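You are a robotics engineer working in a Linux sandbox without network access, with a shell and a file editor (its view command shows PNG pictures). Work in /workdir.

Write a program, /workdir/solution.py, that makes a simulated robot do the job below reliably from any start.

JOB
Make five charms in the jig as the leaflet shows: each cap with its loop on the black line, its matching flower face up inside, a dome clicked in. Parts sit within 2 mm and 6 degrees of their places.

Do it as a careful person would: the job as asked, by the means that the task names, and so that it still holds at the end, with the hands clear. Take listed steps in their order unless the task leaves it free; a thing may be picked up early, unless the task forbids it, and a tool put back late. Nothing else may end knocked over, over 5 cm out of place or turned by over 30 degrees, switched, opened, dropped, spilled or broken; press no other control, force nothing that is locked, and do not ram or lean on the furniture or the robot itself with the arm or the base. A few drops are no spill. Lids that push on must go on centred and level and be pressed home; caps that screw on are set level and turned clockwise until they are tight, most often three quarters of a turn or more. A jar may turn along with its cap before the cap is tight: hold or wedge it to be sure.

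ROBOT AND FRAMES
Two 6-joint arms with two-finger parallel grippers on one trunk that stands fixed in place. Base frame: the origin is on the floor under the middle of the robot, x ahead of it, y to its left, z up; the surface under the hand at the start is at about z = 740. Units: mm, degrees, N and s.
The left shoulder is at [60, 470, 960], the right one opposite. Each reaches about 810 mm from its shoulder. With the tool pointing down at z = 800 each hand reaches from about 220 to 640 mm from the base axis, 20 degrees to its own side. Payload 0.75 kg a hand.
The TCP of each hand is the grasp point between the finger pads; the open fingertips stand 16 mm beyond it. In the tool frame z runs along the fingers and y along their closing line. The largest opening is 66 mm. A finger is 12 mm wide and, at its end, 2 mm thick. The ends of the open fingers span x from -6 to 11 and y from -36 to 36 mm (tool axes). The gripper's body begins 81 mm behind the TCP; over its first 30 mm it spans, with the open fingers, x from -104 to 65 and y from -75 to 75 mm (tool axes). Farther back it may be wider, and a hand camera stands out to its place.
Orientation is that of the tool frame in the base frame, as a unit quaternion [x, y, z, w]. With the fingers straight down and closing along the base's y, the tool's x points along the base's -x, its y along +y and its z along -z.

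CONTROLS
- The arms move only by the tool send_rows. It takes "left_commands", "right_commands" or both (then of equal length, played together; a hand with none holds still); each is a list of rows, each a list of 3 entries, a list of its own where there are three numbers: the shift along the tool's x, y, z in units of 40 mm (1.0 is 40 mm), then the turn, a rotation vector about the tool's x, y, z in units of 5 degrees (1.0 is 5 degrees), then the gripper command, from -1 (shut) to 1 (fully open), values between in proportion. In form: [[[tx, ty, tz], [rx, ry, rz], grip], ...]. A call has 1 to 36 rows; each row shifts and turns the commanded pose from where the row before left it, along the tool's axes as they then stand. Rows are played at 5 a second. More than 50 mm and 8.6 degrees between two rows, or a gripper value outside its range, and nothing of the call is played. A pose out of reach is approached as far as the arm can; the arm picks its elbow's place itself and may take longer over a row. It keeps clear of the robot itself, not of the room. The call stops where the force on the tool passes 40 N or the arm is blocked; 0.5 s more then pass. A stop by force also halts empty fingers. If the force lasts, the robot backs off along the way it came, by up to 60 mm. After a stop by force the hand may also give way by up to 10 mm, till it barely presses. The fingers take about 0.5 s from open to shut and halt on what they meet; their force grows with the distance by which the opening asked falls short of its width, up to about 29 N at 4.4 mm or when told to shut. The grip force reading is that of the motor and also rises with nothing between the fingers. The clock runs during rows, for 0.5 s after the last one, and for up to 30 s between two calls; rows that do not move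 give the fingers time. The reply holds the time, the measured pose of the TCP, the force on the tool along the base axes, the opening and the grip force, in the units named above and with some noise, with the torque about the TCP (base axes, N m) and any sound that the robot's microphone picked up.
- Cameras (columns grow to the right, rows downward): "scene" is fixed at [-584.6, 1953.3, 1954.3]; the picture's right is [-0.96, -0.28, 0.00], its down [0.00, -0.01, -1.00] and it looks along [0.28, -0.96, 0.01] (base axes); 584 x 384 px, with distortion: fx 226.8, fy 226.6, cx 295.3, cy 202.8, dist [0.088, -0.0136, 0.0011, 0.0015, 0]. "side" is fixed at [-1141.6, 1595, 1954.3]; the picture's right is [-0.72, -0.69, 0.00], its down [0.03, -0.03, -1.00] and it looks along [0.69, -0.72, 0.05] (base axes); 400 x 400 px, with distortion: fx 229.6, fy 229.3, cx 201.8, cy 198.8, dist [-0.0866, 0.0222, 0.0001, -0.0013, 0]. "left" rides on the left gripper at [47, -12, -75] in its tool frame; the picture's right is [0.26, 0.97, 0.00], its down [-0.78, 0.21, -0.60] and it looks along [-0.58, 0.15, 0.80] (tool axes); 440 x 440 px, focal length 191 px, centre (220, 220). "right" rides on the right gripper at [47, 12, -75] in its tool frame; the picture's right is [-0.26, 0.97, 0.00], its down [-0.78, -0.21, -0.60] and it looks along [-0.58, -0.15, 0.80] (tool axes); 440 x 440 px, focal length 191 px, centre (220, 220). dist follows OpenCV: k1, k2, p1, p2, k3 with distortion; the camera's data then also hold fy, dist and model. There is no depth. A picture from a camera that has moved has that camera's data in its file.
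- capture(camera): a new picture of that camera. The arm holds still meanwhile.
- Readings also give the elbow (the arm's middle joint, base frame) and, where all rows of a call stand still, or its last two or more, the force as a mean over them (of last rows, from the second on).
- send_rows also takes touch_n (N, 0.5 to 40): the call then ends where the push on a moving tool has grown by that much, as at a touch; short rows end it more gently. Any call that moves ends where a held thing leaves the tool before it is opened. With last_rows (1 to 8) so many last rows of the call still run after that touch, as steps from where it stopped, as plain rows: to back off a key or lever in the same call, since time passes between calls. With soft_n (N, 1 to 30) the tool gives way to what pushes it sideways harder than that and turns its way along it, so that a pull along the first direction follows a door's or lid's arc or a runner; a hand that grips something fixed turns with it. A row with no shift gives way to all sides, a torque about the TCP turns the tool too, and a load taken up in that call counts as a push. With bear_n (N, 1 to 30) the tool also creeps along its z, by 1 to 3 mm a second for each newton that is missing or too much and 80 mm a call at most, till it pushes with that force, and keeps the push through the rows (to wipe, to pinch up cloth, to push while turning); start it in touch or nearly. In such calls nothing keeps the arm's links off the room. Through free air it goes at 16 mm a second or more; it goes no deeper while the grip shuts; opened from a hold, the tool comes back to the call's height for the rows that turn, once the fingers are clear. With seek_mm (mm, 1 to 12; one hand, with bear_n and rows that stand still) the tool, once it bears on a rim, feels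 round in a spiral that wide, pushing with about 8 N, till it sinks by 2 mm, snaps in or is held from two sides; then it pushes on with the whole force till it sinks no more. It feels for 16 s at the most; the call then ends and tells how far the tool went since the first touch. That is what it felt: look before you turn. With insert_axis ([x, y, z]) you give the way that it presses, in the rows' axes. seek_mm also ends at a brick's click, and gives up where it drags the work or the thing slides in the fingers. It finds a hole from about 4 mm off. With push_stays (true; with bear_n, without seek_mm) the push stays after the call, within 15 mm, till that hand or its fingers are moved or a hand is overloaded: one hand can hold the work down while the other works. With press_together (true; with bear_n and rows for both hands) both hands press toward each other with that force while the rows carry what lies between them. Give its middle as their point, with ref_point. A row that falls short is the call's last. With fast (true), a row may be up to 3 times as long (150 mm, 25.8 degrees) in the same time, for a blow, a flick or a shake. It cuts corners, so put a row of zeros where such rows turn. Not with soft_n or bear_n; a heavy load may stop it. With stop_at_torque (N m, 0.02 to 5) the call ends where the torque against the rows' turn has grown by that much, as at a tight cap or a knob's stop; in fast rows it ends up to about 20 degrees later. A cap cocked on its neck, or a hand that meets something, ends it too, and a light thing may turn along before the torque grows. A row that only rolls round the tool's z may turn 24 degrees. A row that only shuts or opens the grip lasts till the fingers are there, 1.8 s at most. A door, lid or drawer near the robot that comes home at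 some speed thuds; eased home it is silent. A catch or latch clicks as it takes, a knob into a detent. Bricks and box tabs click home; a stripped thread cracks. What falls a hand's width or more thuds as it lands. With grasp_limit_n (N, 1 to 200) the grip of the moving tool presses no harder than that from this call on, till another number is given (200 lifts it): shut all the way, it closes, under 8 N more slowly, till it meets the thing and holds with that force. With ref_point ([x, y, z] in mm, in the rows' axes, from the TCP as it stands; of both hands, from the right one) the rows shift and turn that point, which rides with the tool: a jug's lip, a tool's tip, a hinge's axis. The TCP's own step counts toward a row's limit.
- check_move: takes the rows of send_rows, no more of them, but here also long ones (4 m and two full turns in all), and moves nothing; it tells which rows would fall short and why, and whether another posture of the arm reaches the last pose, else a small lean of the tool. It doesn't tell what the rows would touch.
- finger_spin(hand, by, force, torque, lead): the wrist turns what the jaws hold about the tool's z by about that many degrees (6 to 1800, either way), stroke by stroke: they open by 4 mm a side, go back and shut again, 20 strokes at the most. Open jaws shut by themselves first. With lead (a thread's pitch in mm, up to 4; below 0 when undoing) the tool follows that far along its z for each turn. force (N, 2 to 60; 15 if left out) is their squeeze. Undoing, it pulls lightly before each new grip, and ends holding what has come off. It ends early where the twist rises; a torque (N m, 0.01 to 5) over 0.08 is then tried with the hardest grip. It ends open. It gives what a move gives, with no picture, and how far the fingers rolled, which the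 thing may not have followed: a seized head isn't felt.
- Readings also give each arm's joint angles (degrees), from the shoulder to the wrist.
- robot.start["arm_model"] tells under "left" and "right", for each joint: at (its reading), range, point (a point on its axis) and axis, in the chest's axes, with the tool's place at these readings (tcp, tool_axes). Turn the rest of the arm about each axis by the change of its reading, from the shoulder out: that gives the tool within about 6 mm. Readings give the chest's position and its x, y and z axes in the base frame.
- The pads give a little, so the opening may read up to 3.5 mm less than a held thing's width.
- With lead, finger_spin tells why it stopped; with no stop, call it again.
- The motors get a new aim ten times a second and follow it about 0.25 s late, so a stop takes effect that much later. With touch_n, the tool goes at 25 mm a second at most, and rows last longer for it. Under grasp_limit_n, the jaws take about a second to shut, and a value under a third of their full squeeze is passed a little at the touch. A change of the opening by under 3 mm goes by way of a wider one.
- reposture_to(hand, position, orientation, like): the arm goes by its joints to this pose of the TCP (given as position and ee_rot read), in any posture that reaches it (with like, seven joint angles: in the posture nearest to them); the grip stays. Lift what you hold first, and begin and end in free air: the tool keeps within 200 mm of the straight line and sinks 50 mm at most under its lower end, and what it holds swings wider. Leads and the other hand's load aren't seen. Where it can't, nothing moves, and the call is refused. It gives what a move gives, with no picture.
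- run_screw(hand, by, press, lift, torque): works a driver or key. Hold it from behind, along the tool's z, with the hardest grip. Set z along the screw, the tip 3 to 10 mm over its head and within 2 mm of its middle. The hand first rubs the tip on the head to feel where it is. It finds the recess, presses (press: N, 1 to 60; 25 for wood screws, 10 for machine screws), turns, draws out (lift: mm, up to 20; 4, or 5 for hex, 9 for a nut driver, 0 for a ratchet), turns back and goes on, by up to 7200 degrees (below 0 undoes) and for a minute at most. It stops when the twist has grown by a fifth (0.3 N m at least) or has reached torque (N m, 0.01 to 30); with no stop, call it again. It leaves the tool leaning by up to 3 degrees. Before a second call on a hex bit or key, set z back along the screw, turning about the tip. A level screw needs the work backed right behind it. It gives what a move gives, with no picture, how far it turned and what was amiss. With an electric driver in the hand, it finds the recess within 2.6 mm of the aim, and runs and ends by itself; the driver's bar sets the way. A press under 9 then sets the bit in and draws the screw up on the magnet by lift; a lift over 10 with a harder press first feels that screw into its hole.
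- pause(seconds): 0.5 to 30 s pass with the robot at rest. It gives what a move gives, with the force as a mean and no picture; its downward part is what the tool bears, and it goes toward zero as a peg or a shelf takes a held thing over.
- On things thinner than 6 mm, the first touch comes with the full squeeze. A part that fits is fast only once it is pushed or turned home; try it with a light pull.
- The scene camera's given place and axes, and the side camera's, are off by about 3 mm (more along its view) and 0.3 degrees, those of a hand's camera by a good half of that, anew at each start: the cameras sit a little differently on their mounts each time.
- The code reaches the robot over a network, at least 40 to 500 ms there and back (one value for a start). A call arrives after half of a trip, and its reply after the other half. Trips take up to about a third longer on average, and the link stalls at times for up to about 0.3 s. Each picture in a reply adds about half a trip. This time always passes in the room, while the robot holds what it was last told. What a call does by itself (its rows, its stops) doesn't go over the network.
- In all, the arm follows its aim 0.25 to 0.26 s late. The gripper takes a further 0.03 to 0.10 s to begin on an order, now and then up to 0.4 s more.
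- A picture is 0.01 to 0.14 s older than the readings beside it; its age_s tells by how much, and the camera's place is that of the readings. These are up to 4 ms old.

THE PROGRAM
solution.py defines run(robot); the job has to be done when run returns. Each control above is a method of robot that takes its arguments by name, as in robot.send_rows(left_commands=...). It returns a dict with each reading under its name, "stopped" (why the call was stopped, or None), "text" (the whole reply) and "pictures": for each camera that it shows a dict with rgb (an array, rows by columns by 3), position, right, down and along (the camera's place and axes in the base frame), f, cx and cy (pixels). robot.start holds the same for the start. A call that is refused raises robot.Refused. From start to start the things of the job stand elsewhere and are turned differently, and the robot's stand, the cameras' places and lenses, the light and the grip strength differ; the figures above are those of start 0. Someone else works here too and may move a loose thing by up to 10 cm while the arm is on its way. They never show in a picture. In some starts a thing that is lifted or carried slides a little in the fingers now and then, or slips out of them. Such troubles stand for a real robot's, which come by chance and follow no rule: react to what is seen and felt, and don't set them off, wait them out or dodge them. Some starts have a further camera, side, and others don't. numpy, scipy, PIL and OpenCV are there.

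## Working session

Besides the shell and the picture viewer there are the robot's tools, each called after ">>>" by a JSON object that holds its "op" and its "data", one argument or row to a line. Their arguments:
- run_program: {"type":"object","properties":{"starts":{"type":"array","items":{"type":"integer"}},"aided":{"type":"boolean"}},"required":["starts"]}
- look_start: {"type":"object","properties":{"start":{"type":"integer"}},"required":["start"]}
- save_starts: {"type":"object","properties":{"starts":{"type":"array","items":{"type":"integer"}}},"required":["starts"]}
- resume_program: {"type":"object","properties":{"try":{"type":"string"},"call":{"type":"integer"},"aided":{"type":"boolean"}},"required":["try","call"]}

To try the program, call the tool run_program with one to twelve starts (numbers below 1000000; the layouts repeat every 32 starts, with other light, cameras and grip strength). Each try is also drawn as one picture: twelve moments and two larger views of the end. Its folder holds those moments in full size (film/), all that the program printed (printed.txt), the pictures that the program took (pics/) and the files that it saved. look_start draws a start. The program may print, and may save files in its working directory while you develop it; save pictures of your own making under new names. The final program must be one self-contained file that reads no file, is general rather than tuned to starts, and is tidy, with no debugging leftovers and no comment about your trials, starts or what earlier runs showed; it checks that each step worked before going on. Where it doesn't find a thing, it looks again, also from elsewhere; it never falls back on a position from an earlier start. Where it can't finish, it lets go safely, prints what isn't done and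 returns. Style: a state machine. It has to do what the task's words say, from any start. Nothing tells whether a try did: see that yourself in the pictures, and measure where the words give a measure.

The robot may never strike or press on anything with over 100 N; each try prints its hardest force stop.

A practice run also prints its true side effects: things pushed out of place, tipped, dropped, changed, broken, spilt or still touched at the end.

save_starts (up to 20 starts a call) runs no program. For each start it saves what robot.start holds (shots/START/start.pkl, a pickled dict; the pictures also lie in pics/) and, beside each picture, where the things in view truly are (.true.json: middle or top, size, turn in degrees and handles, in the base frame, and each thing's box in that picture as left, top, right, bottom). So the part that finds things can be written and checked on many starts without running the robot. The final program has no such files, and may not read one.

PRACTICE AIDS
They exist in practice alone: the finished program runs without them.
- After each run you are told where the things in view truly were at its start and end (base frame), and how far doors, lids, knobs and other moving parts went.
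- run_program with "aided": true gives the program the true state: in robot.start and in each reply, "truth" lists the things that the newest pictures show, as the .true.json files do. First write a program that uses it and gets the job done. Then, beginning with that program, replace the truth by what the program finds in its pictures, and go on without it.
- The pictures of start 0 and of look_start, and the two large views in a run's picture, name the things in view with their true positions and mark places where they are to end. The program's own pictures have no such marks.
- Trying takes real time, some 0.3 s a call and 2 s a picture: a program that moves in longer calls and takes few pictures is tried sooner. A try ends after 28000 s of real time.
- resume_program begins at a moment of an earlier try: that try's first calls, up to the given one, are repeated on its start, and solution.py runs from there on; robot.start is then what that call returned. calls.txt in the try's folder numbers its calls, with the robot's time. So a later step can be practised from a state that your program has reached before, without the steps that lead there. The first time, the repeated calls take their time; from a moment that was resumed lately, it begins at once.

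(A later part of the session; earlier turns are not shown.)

View /workdir/runs/027_start6110/film.png

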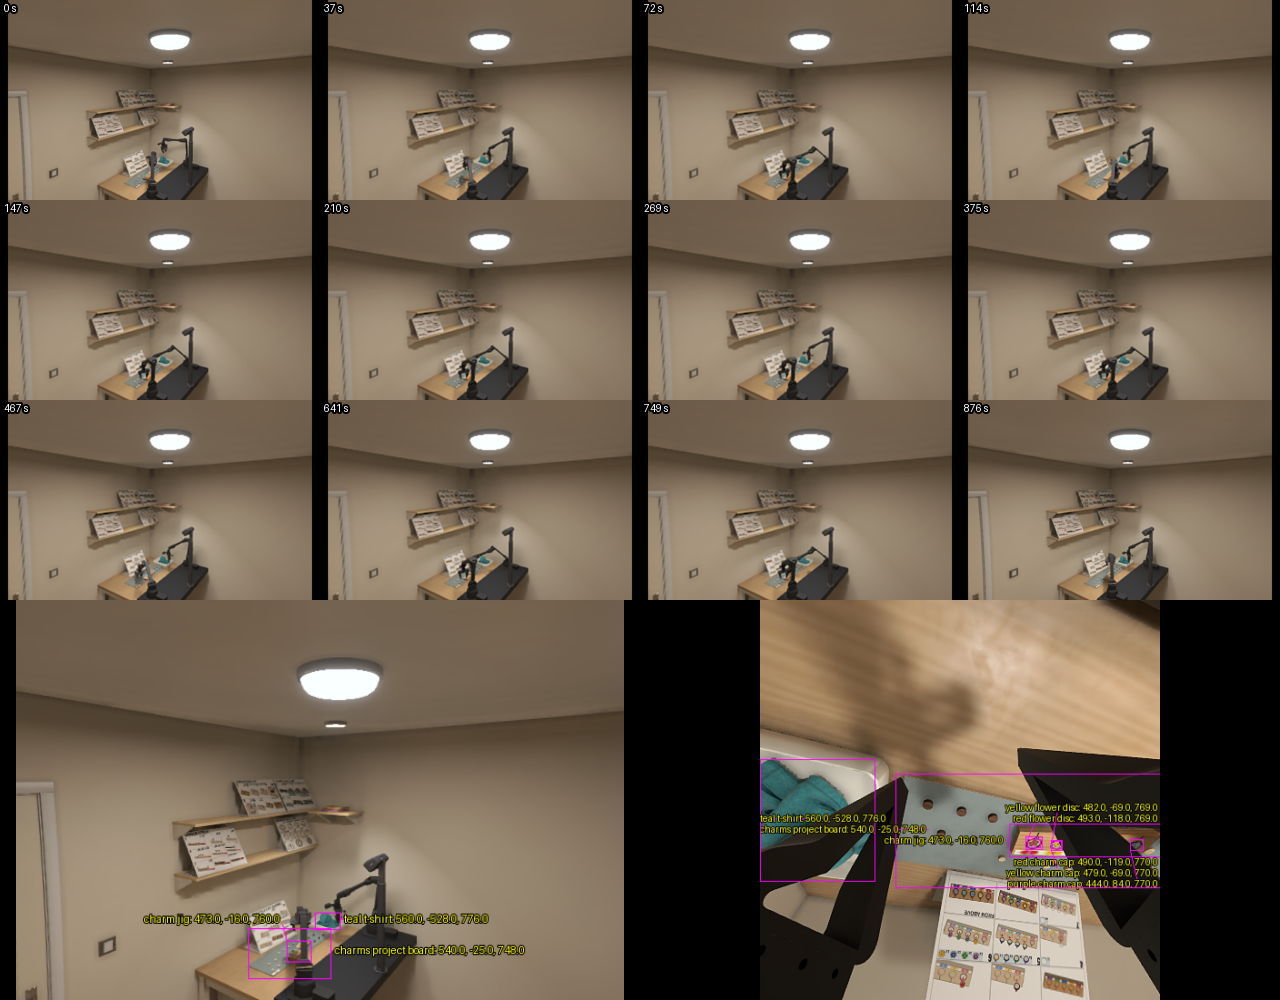

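View /workdir/runs/027_start17180/film.png

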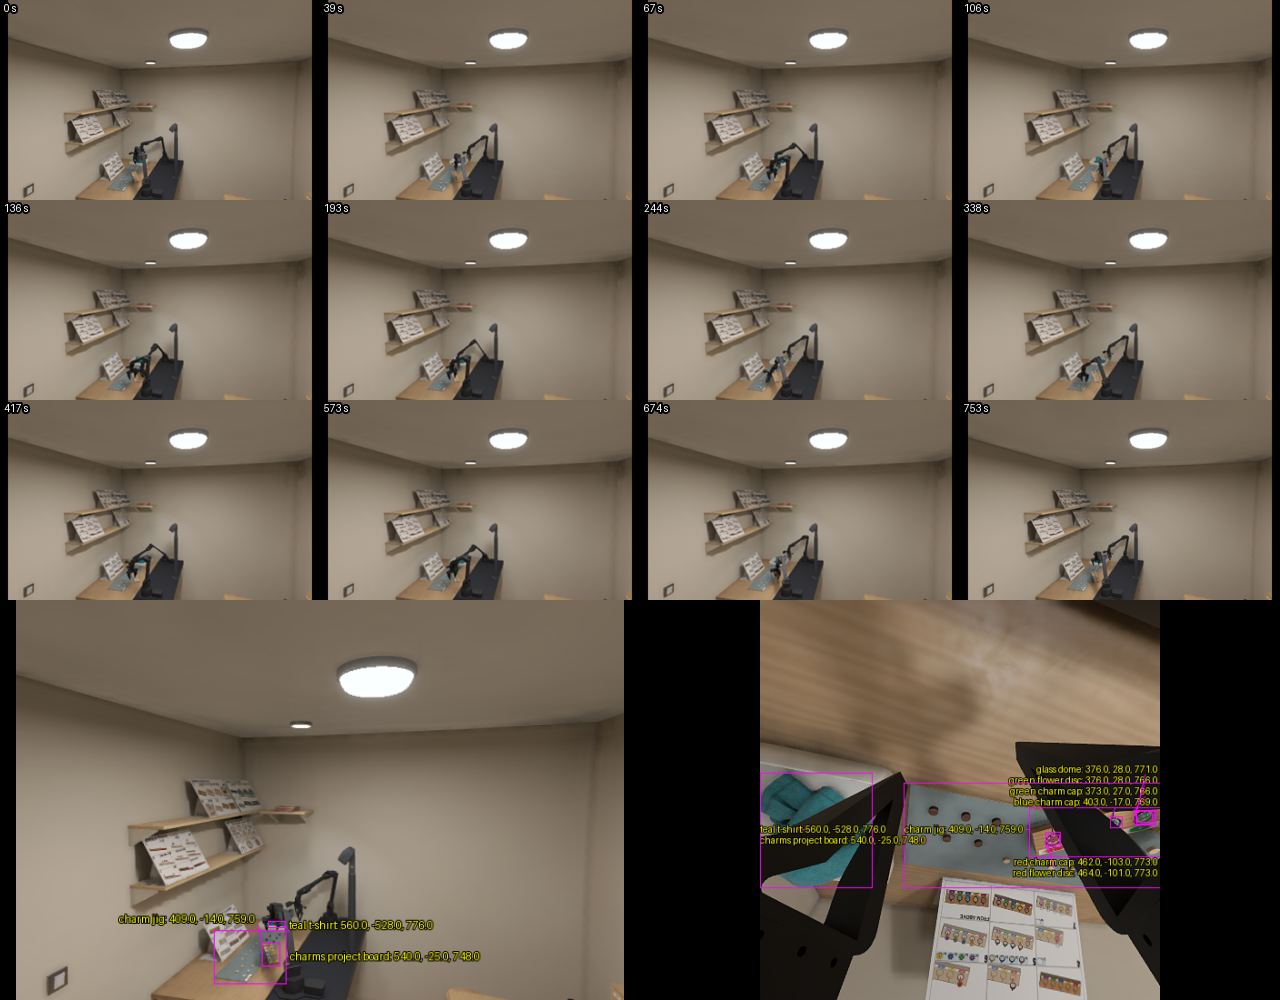

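```bash
cd /workdir; ls runs/027_start6110/film runs/027_start17180/film; ls runs/027_start6110/pics | grep png | tail -12; ls runs/027_start17180/pics | grep png | tail -12; tail -25 runs/027_start6110/calls.txt | cut -c1-200
```

```text
runs/027_start17180/film:
00_0s.png
01_39s.png
02_67s.png
03_106s.png
04_136s.png
05_193s.png
06_244s.png
07_338s.png
08_417s.png
09_573s.png
10_674s.png
11_753s.png

runs/027_start6110/film:
00_0s.png
01_37s.png
02_72s.png
03_114s.png
04_147s.png
05_210s.png
06_269s.png
07_375s.png
08_467s.png
09_641s.png
10_749s.png
11_876s.png
511_left.png
513_left.png
522_left.png
524_left.png
535_left.png
545_left.png
547_left.png
550_right.png
552_right.png
554_right.png
557_left.png
559_left.png
468_left.png
471_right.png
473_right.png
475_right.png
479_left.png
481_left.png
483_left.png
485_left.png
487_left.png
494_left.png
496_left.png
505_left.png
485 829.4 s capture
486 830.7 s send_rows
487 832.9 s send_rows
488 834.3 s send_rows
489 835.6 s send_rows
490 837.0 s send_rows
491 838.1 s send_rows
492 840.0 s send_rows
493 841.5 s send_rows
494 841.7 s capture
495 846.6 s send_rows
496 846.9 s capture
497 851.0 s send_rows
498 854.7 s send_rows
499 854.9 s capture
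500 857.6 s send_rows
501 857.8 s capture
502 860.6 s send_rows
503 860.9 s capture
504 865.1 s send_rows
505 869.3 s send_rows
506 869.6 s capture
507 872.3 s send_rows
508 872.5 s capture
509 875.4 s send_rows
```

```bash
cd /workdir; cat > mont_end.py <<'E'
import sys,glob,cv2,numpy as np
run=sys.argv[1]; n=int(sys.argv[2]) if len(sys.argv)>2 else 6
fs=sorted(glob.glob(f'runs/{run}/pics/*.png'))[-n:]
ims=[]
for f in fs:
    im=cv2.imread(f); im=cv2.resize(im,None,fx=1.5,fy=1.5,interpolation=cv2.INTER_CUBIC)
    cv2.putText(im,f.split('/')[-1],(5,20),0,0.7,(0,255,255),2); ims.append(im)
while len(ims)%3: ims.append(np.zeros_like(ims[0]))
rows=[np.hstack(ims[i:i+3]) for i in range(0,len(ims),3)]
cv2.imwrite(f'/tmp/end_{run}.png',np.vstack(rows))
E
python mont_end.py 027_start6110 6; python mont_end.py 027_start17180 9
```

```text
(no output)
```

View /tmp/end_027_start6110.png

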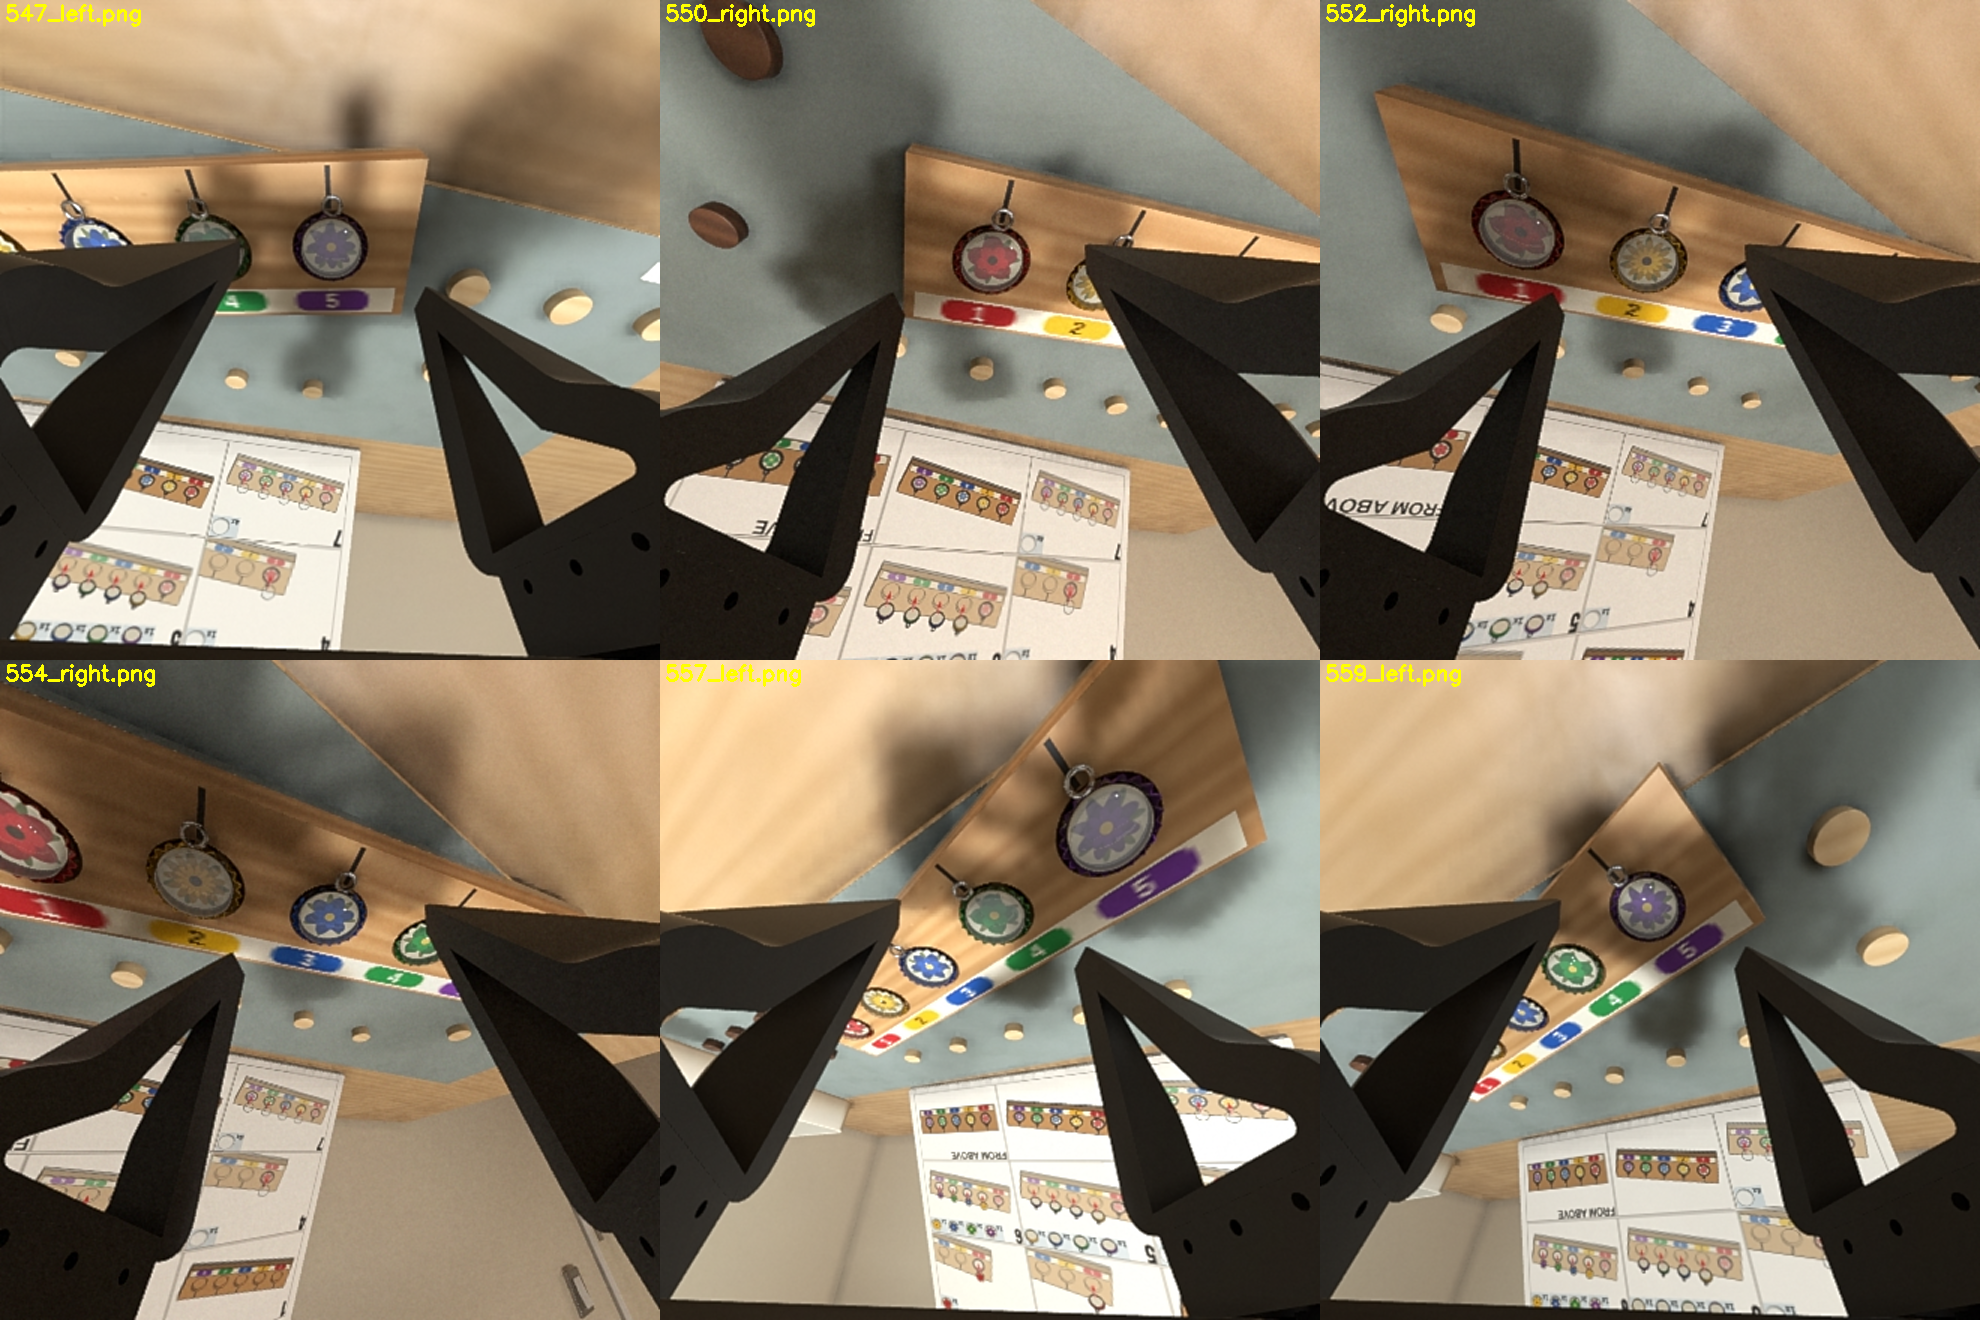

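View /tmp/end_027_start17180.png

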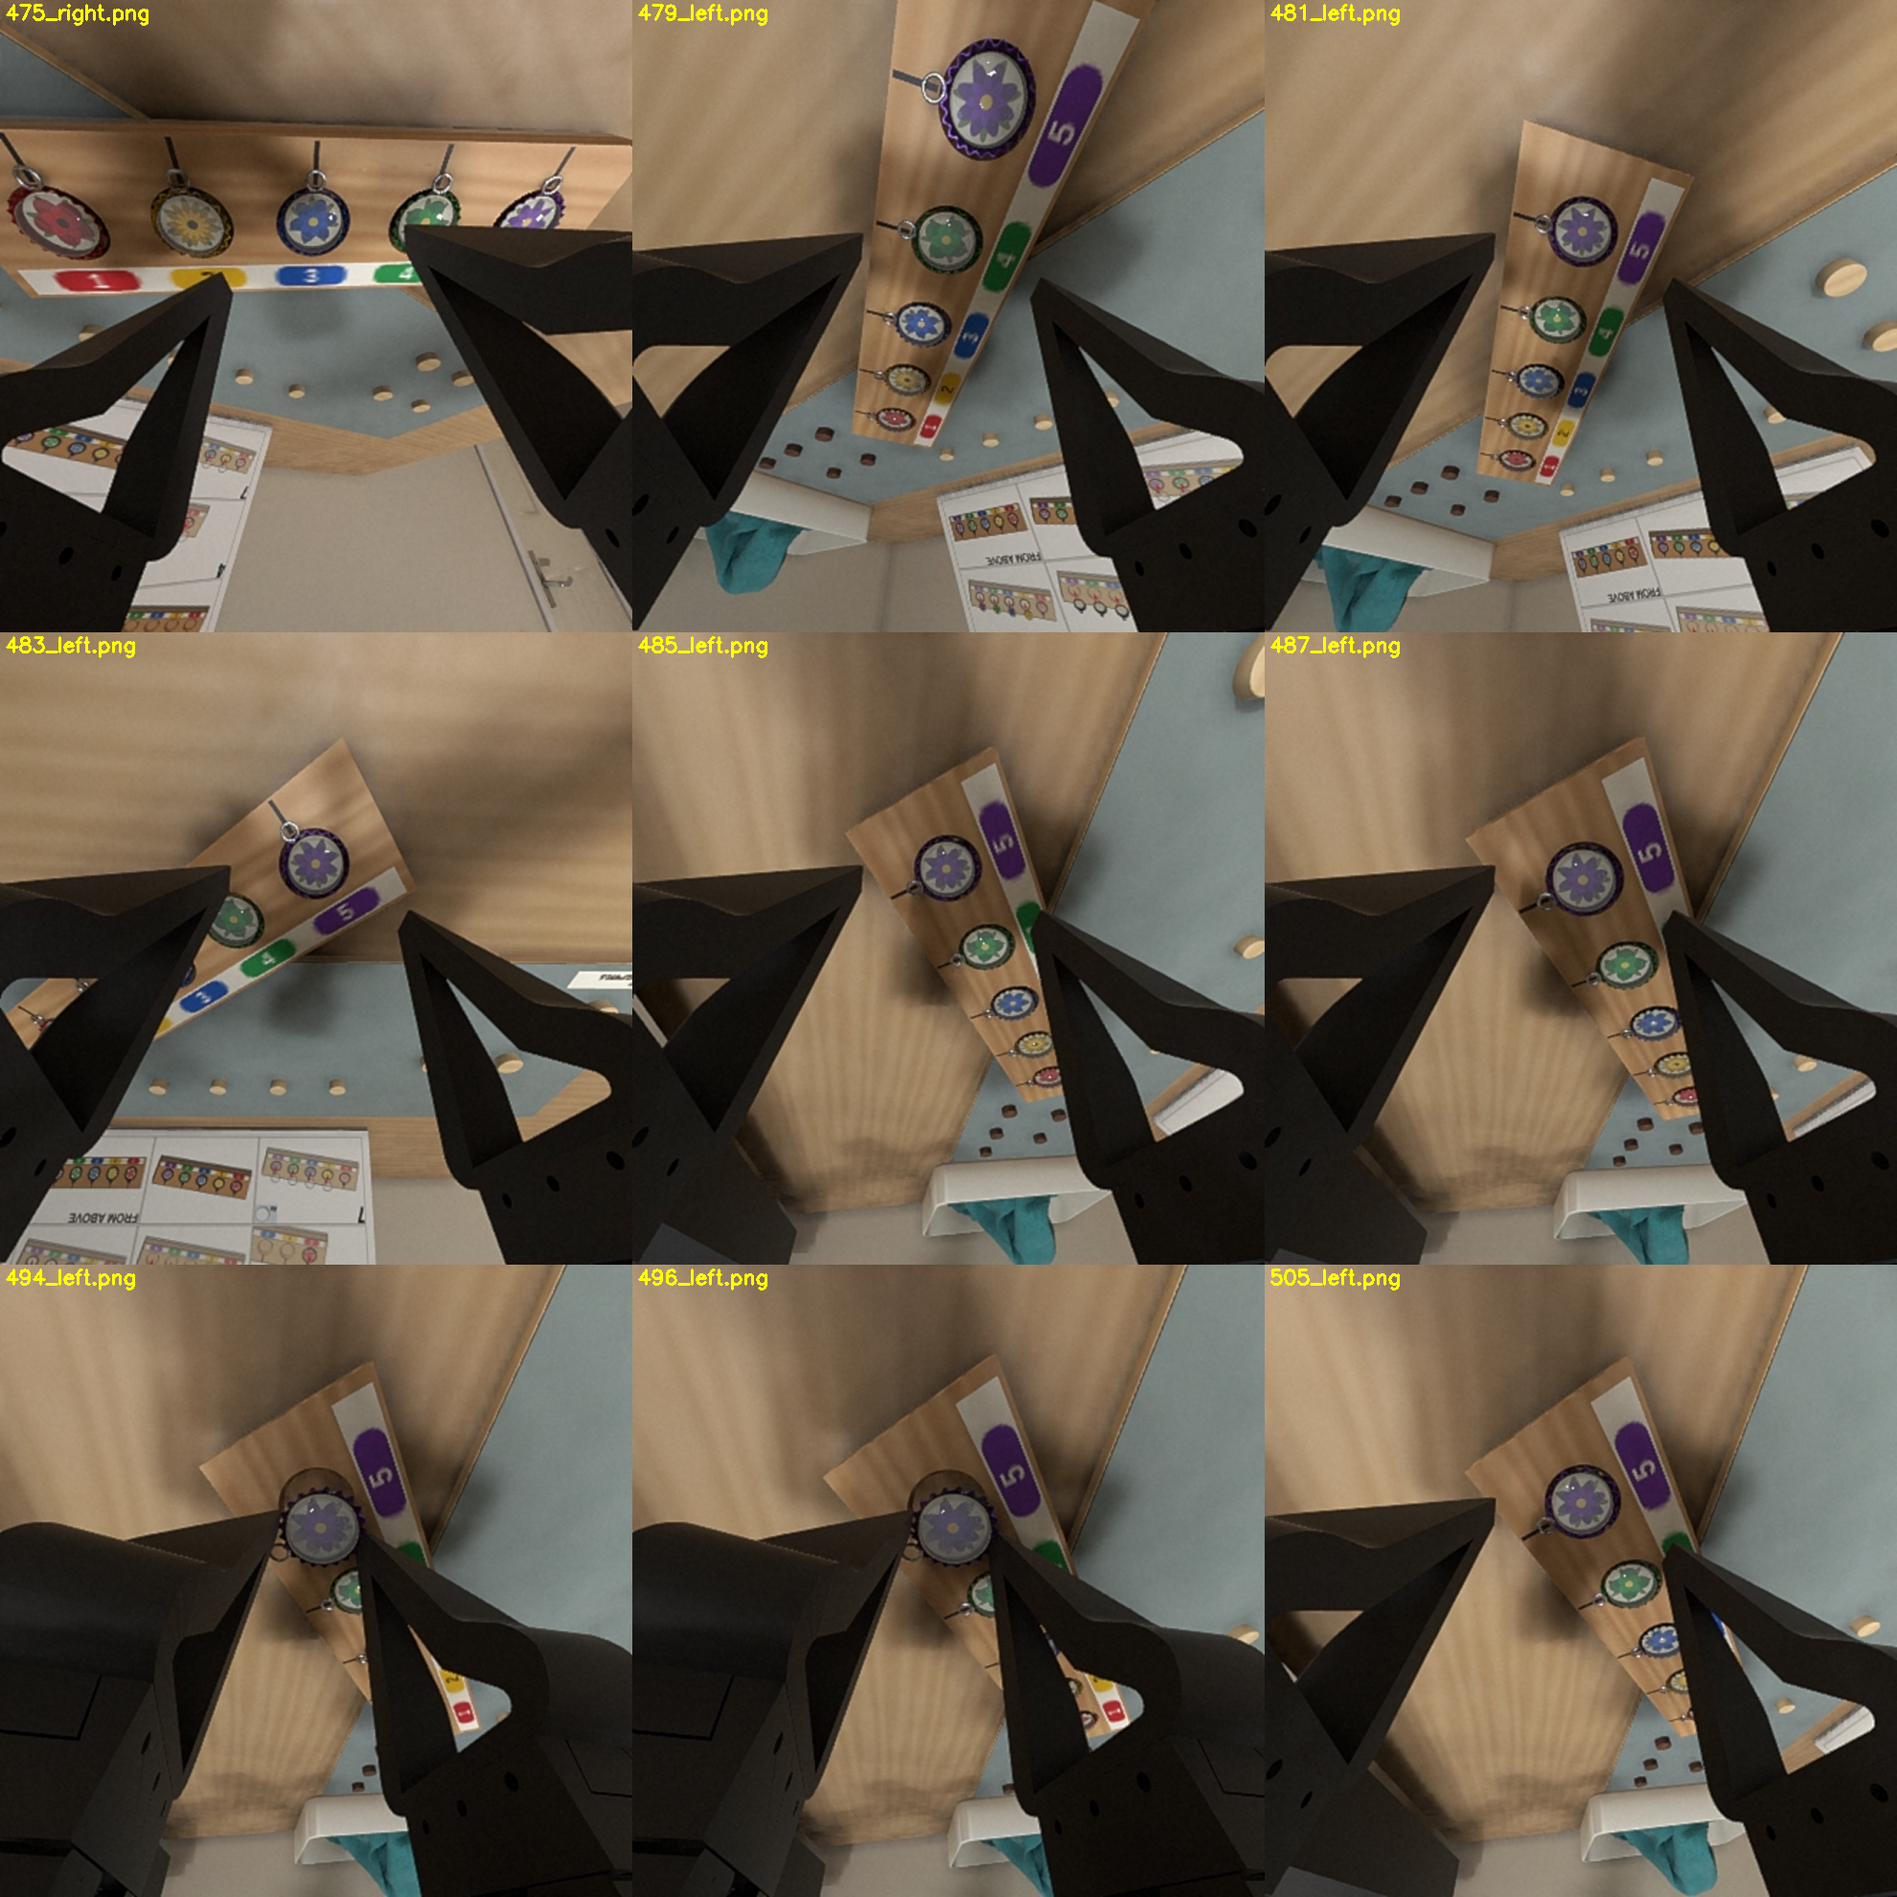

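```bash
cd /workdir; python - <<'E'
import cv2,numpy as np
def crop(f,x,y,r=45):
    im=cv2.imread(f); im=cv2.copyMakeBorder(im,r,r,r,r,0)
    c=im[y:y+2*r,x:x+2*r]; c=cv2.resize(c,None,fx=5,fy=5,interpolation=cv2.INTER_CUBIC)
    c=cv2.convertScaleAbs(c,alpha=1.4)
    cv2.putText(c,f[9:].replace('/pics',''),(5,20),0,0.6,(0,255,255),2); return c
a=[crop('runs/027_start6110/pics/550_right.png',221,172),crop('runs/027_start6110/pics/552_right.png',219,172),
   crop('runs/027_start17180/pics/471_right.png',220,160),crop('runs/027_start17180/pics/473_right.png',220,160)]
cv2.imwrite('/tmp/z.png',np.hstack(a))
E
ls runs/027_start14966/pics | grep png | head -90 | tr '\n' ' '; grep -n "isn't where it was seen\|don't get round" solution.py
```

```text
000_left.png 000_right.png 000_scene.png 000_side.png 003_left.png 007_right.png 009_left.png 012_left.png 014_left.png 017_left.png 020_left.png 022_left.png 025_left.png 027_left.png 031_right.png 034_right.png 036_right.png 039_right.png 041_right.png 044_right.png 046_right.png 049_right.png 053_left.png 056_left.png 058_left.png 061_left.png 063_left.png 066_left.png 068_left.png 074_left.png 077_left.png 085_left.png 089_right.png 091_right.png 099_right.png 101_right.png 108_right.png 111_right.png 115_right.png 117_right.png 120_right.png 122_right.png 125_right.png 127_right.png 129_right.png 141_right.png 143_right.png 146_right.png 148_right.png 150_right.png 153_right.png 155_right.png 166_right.png 168_right.png 171_right.png 173_right.png 175_right.png 178_right.png 180_right.png 182_right.png 193_right.png 195_right.png 197_right.png 200_right.png 202_right.png 204_right.png 206_right.png 213_right.png 215_right.png 226_left.png 233_left.png 235_left.png 237_left.png 239_left.png 242_left.png 244_left.png 246_left.png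 250_left.png 252_left.png 263_left.png 265_left.png 267_left.png 274_left.png 276_left.png 278_left.png 288_left.png 290_left.png 292_left.png 298_left.png 313_right.png 1569:            raise Setback("it isn't where it was seen")
1789:            raise Setback("the fingers don't get round it")
```

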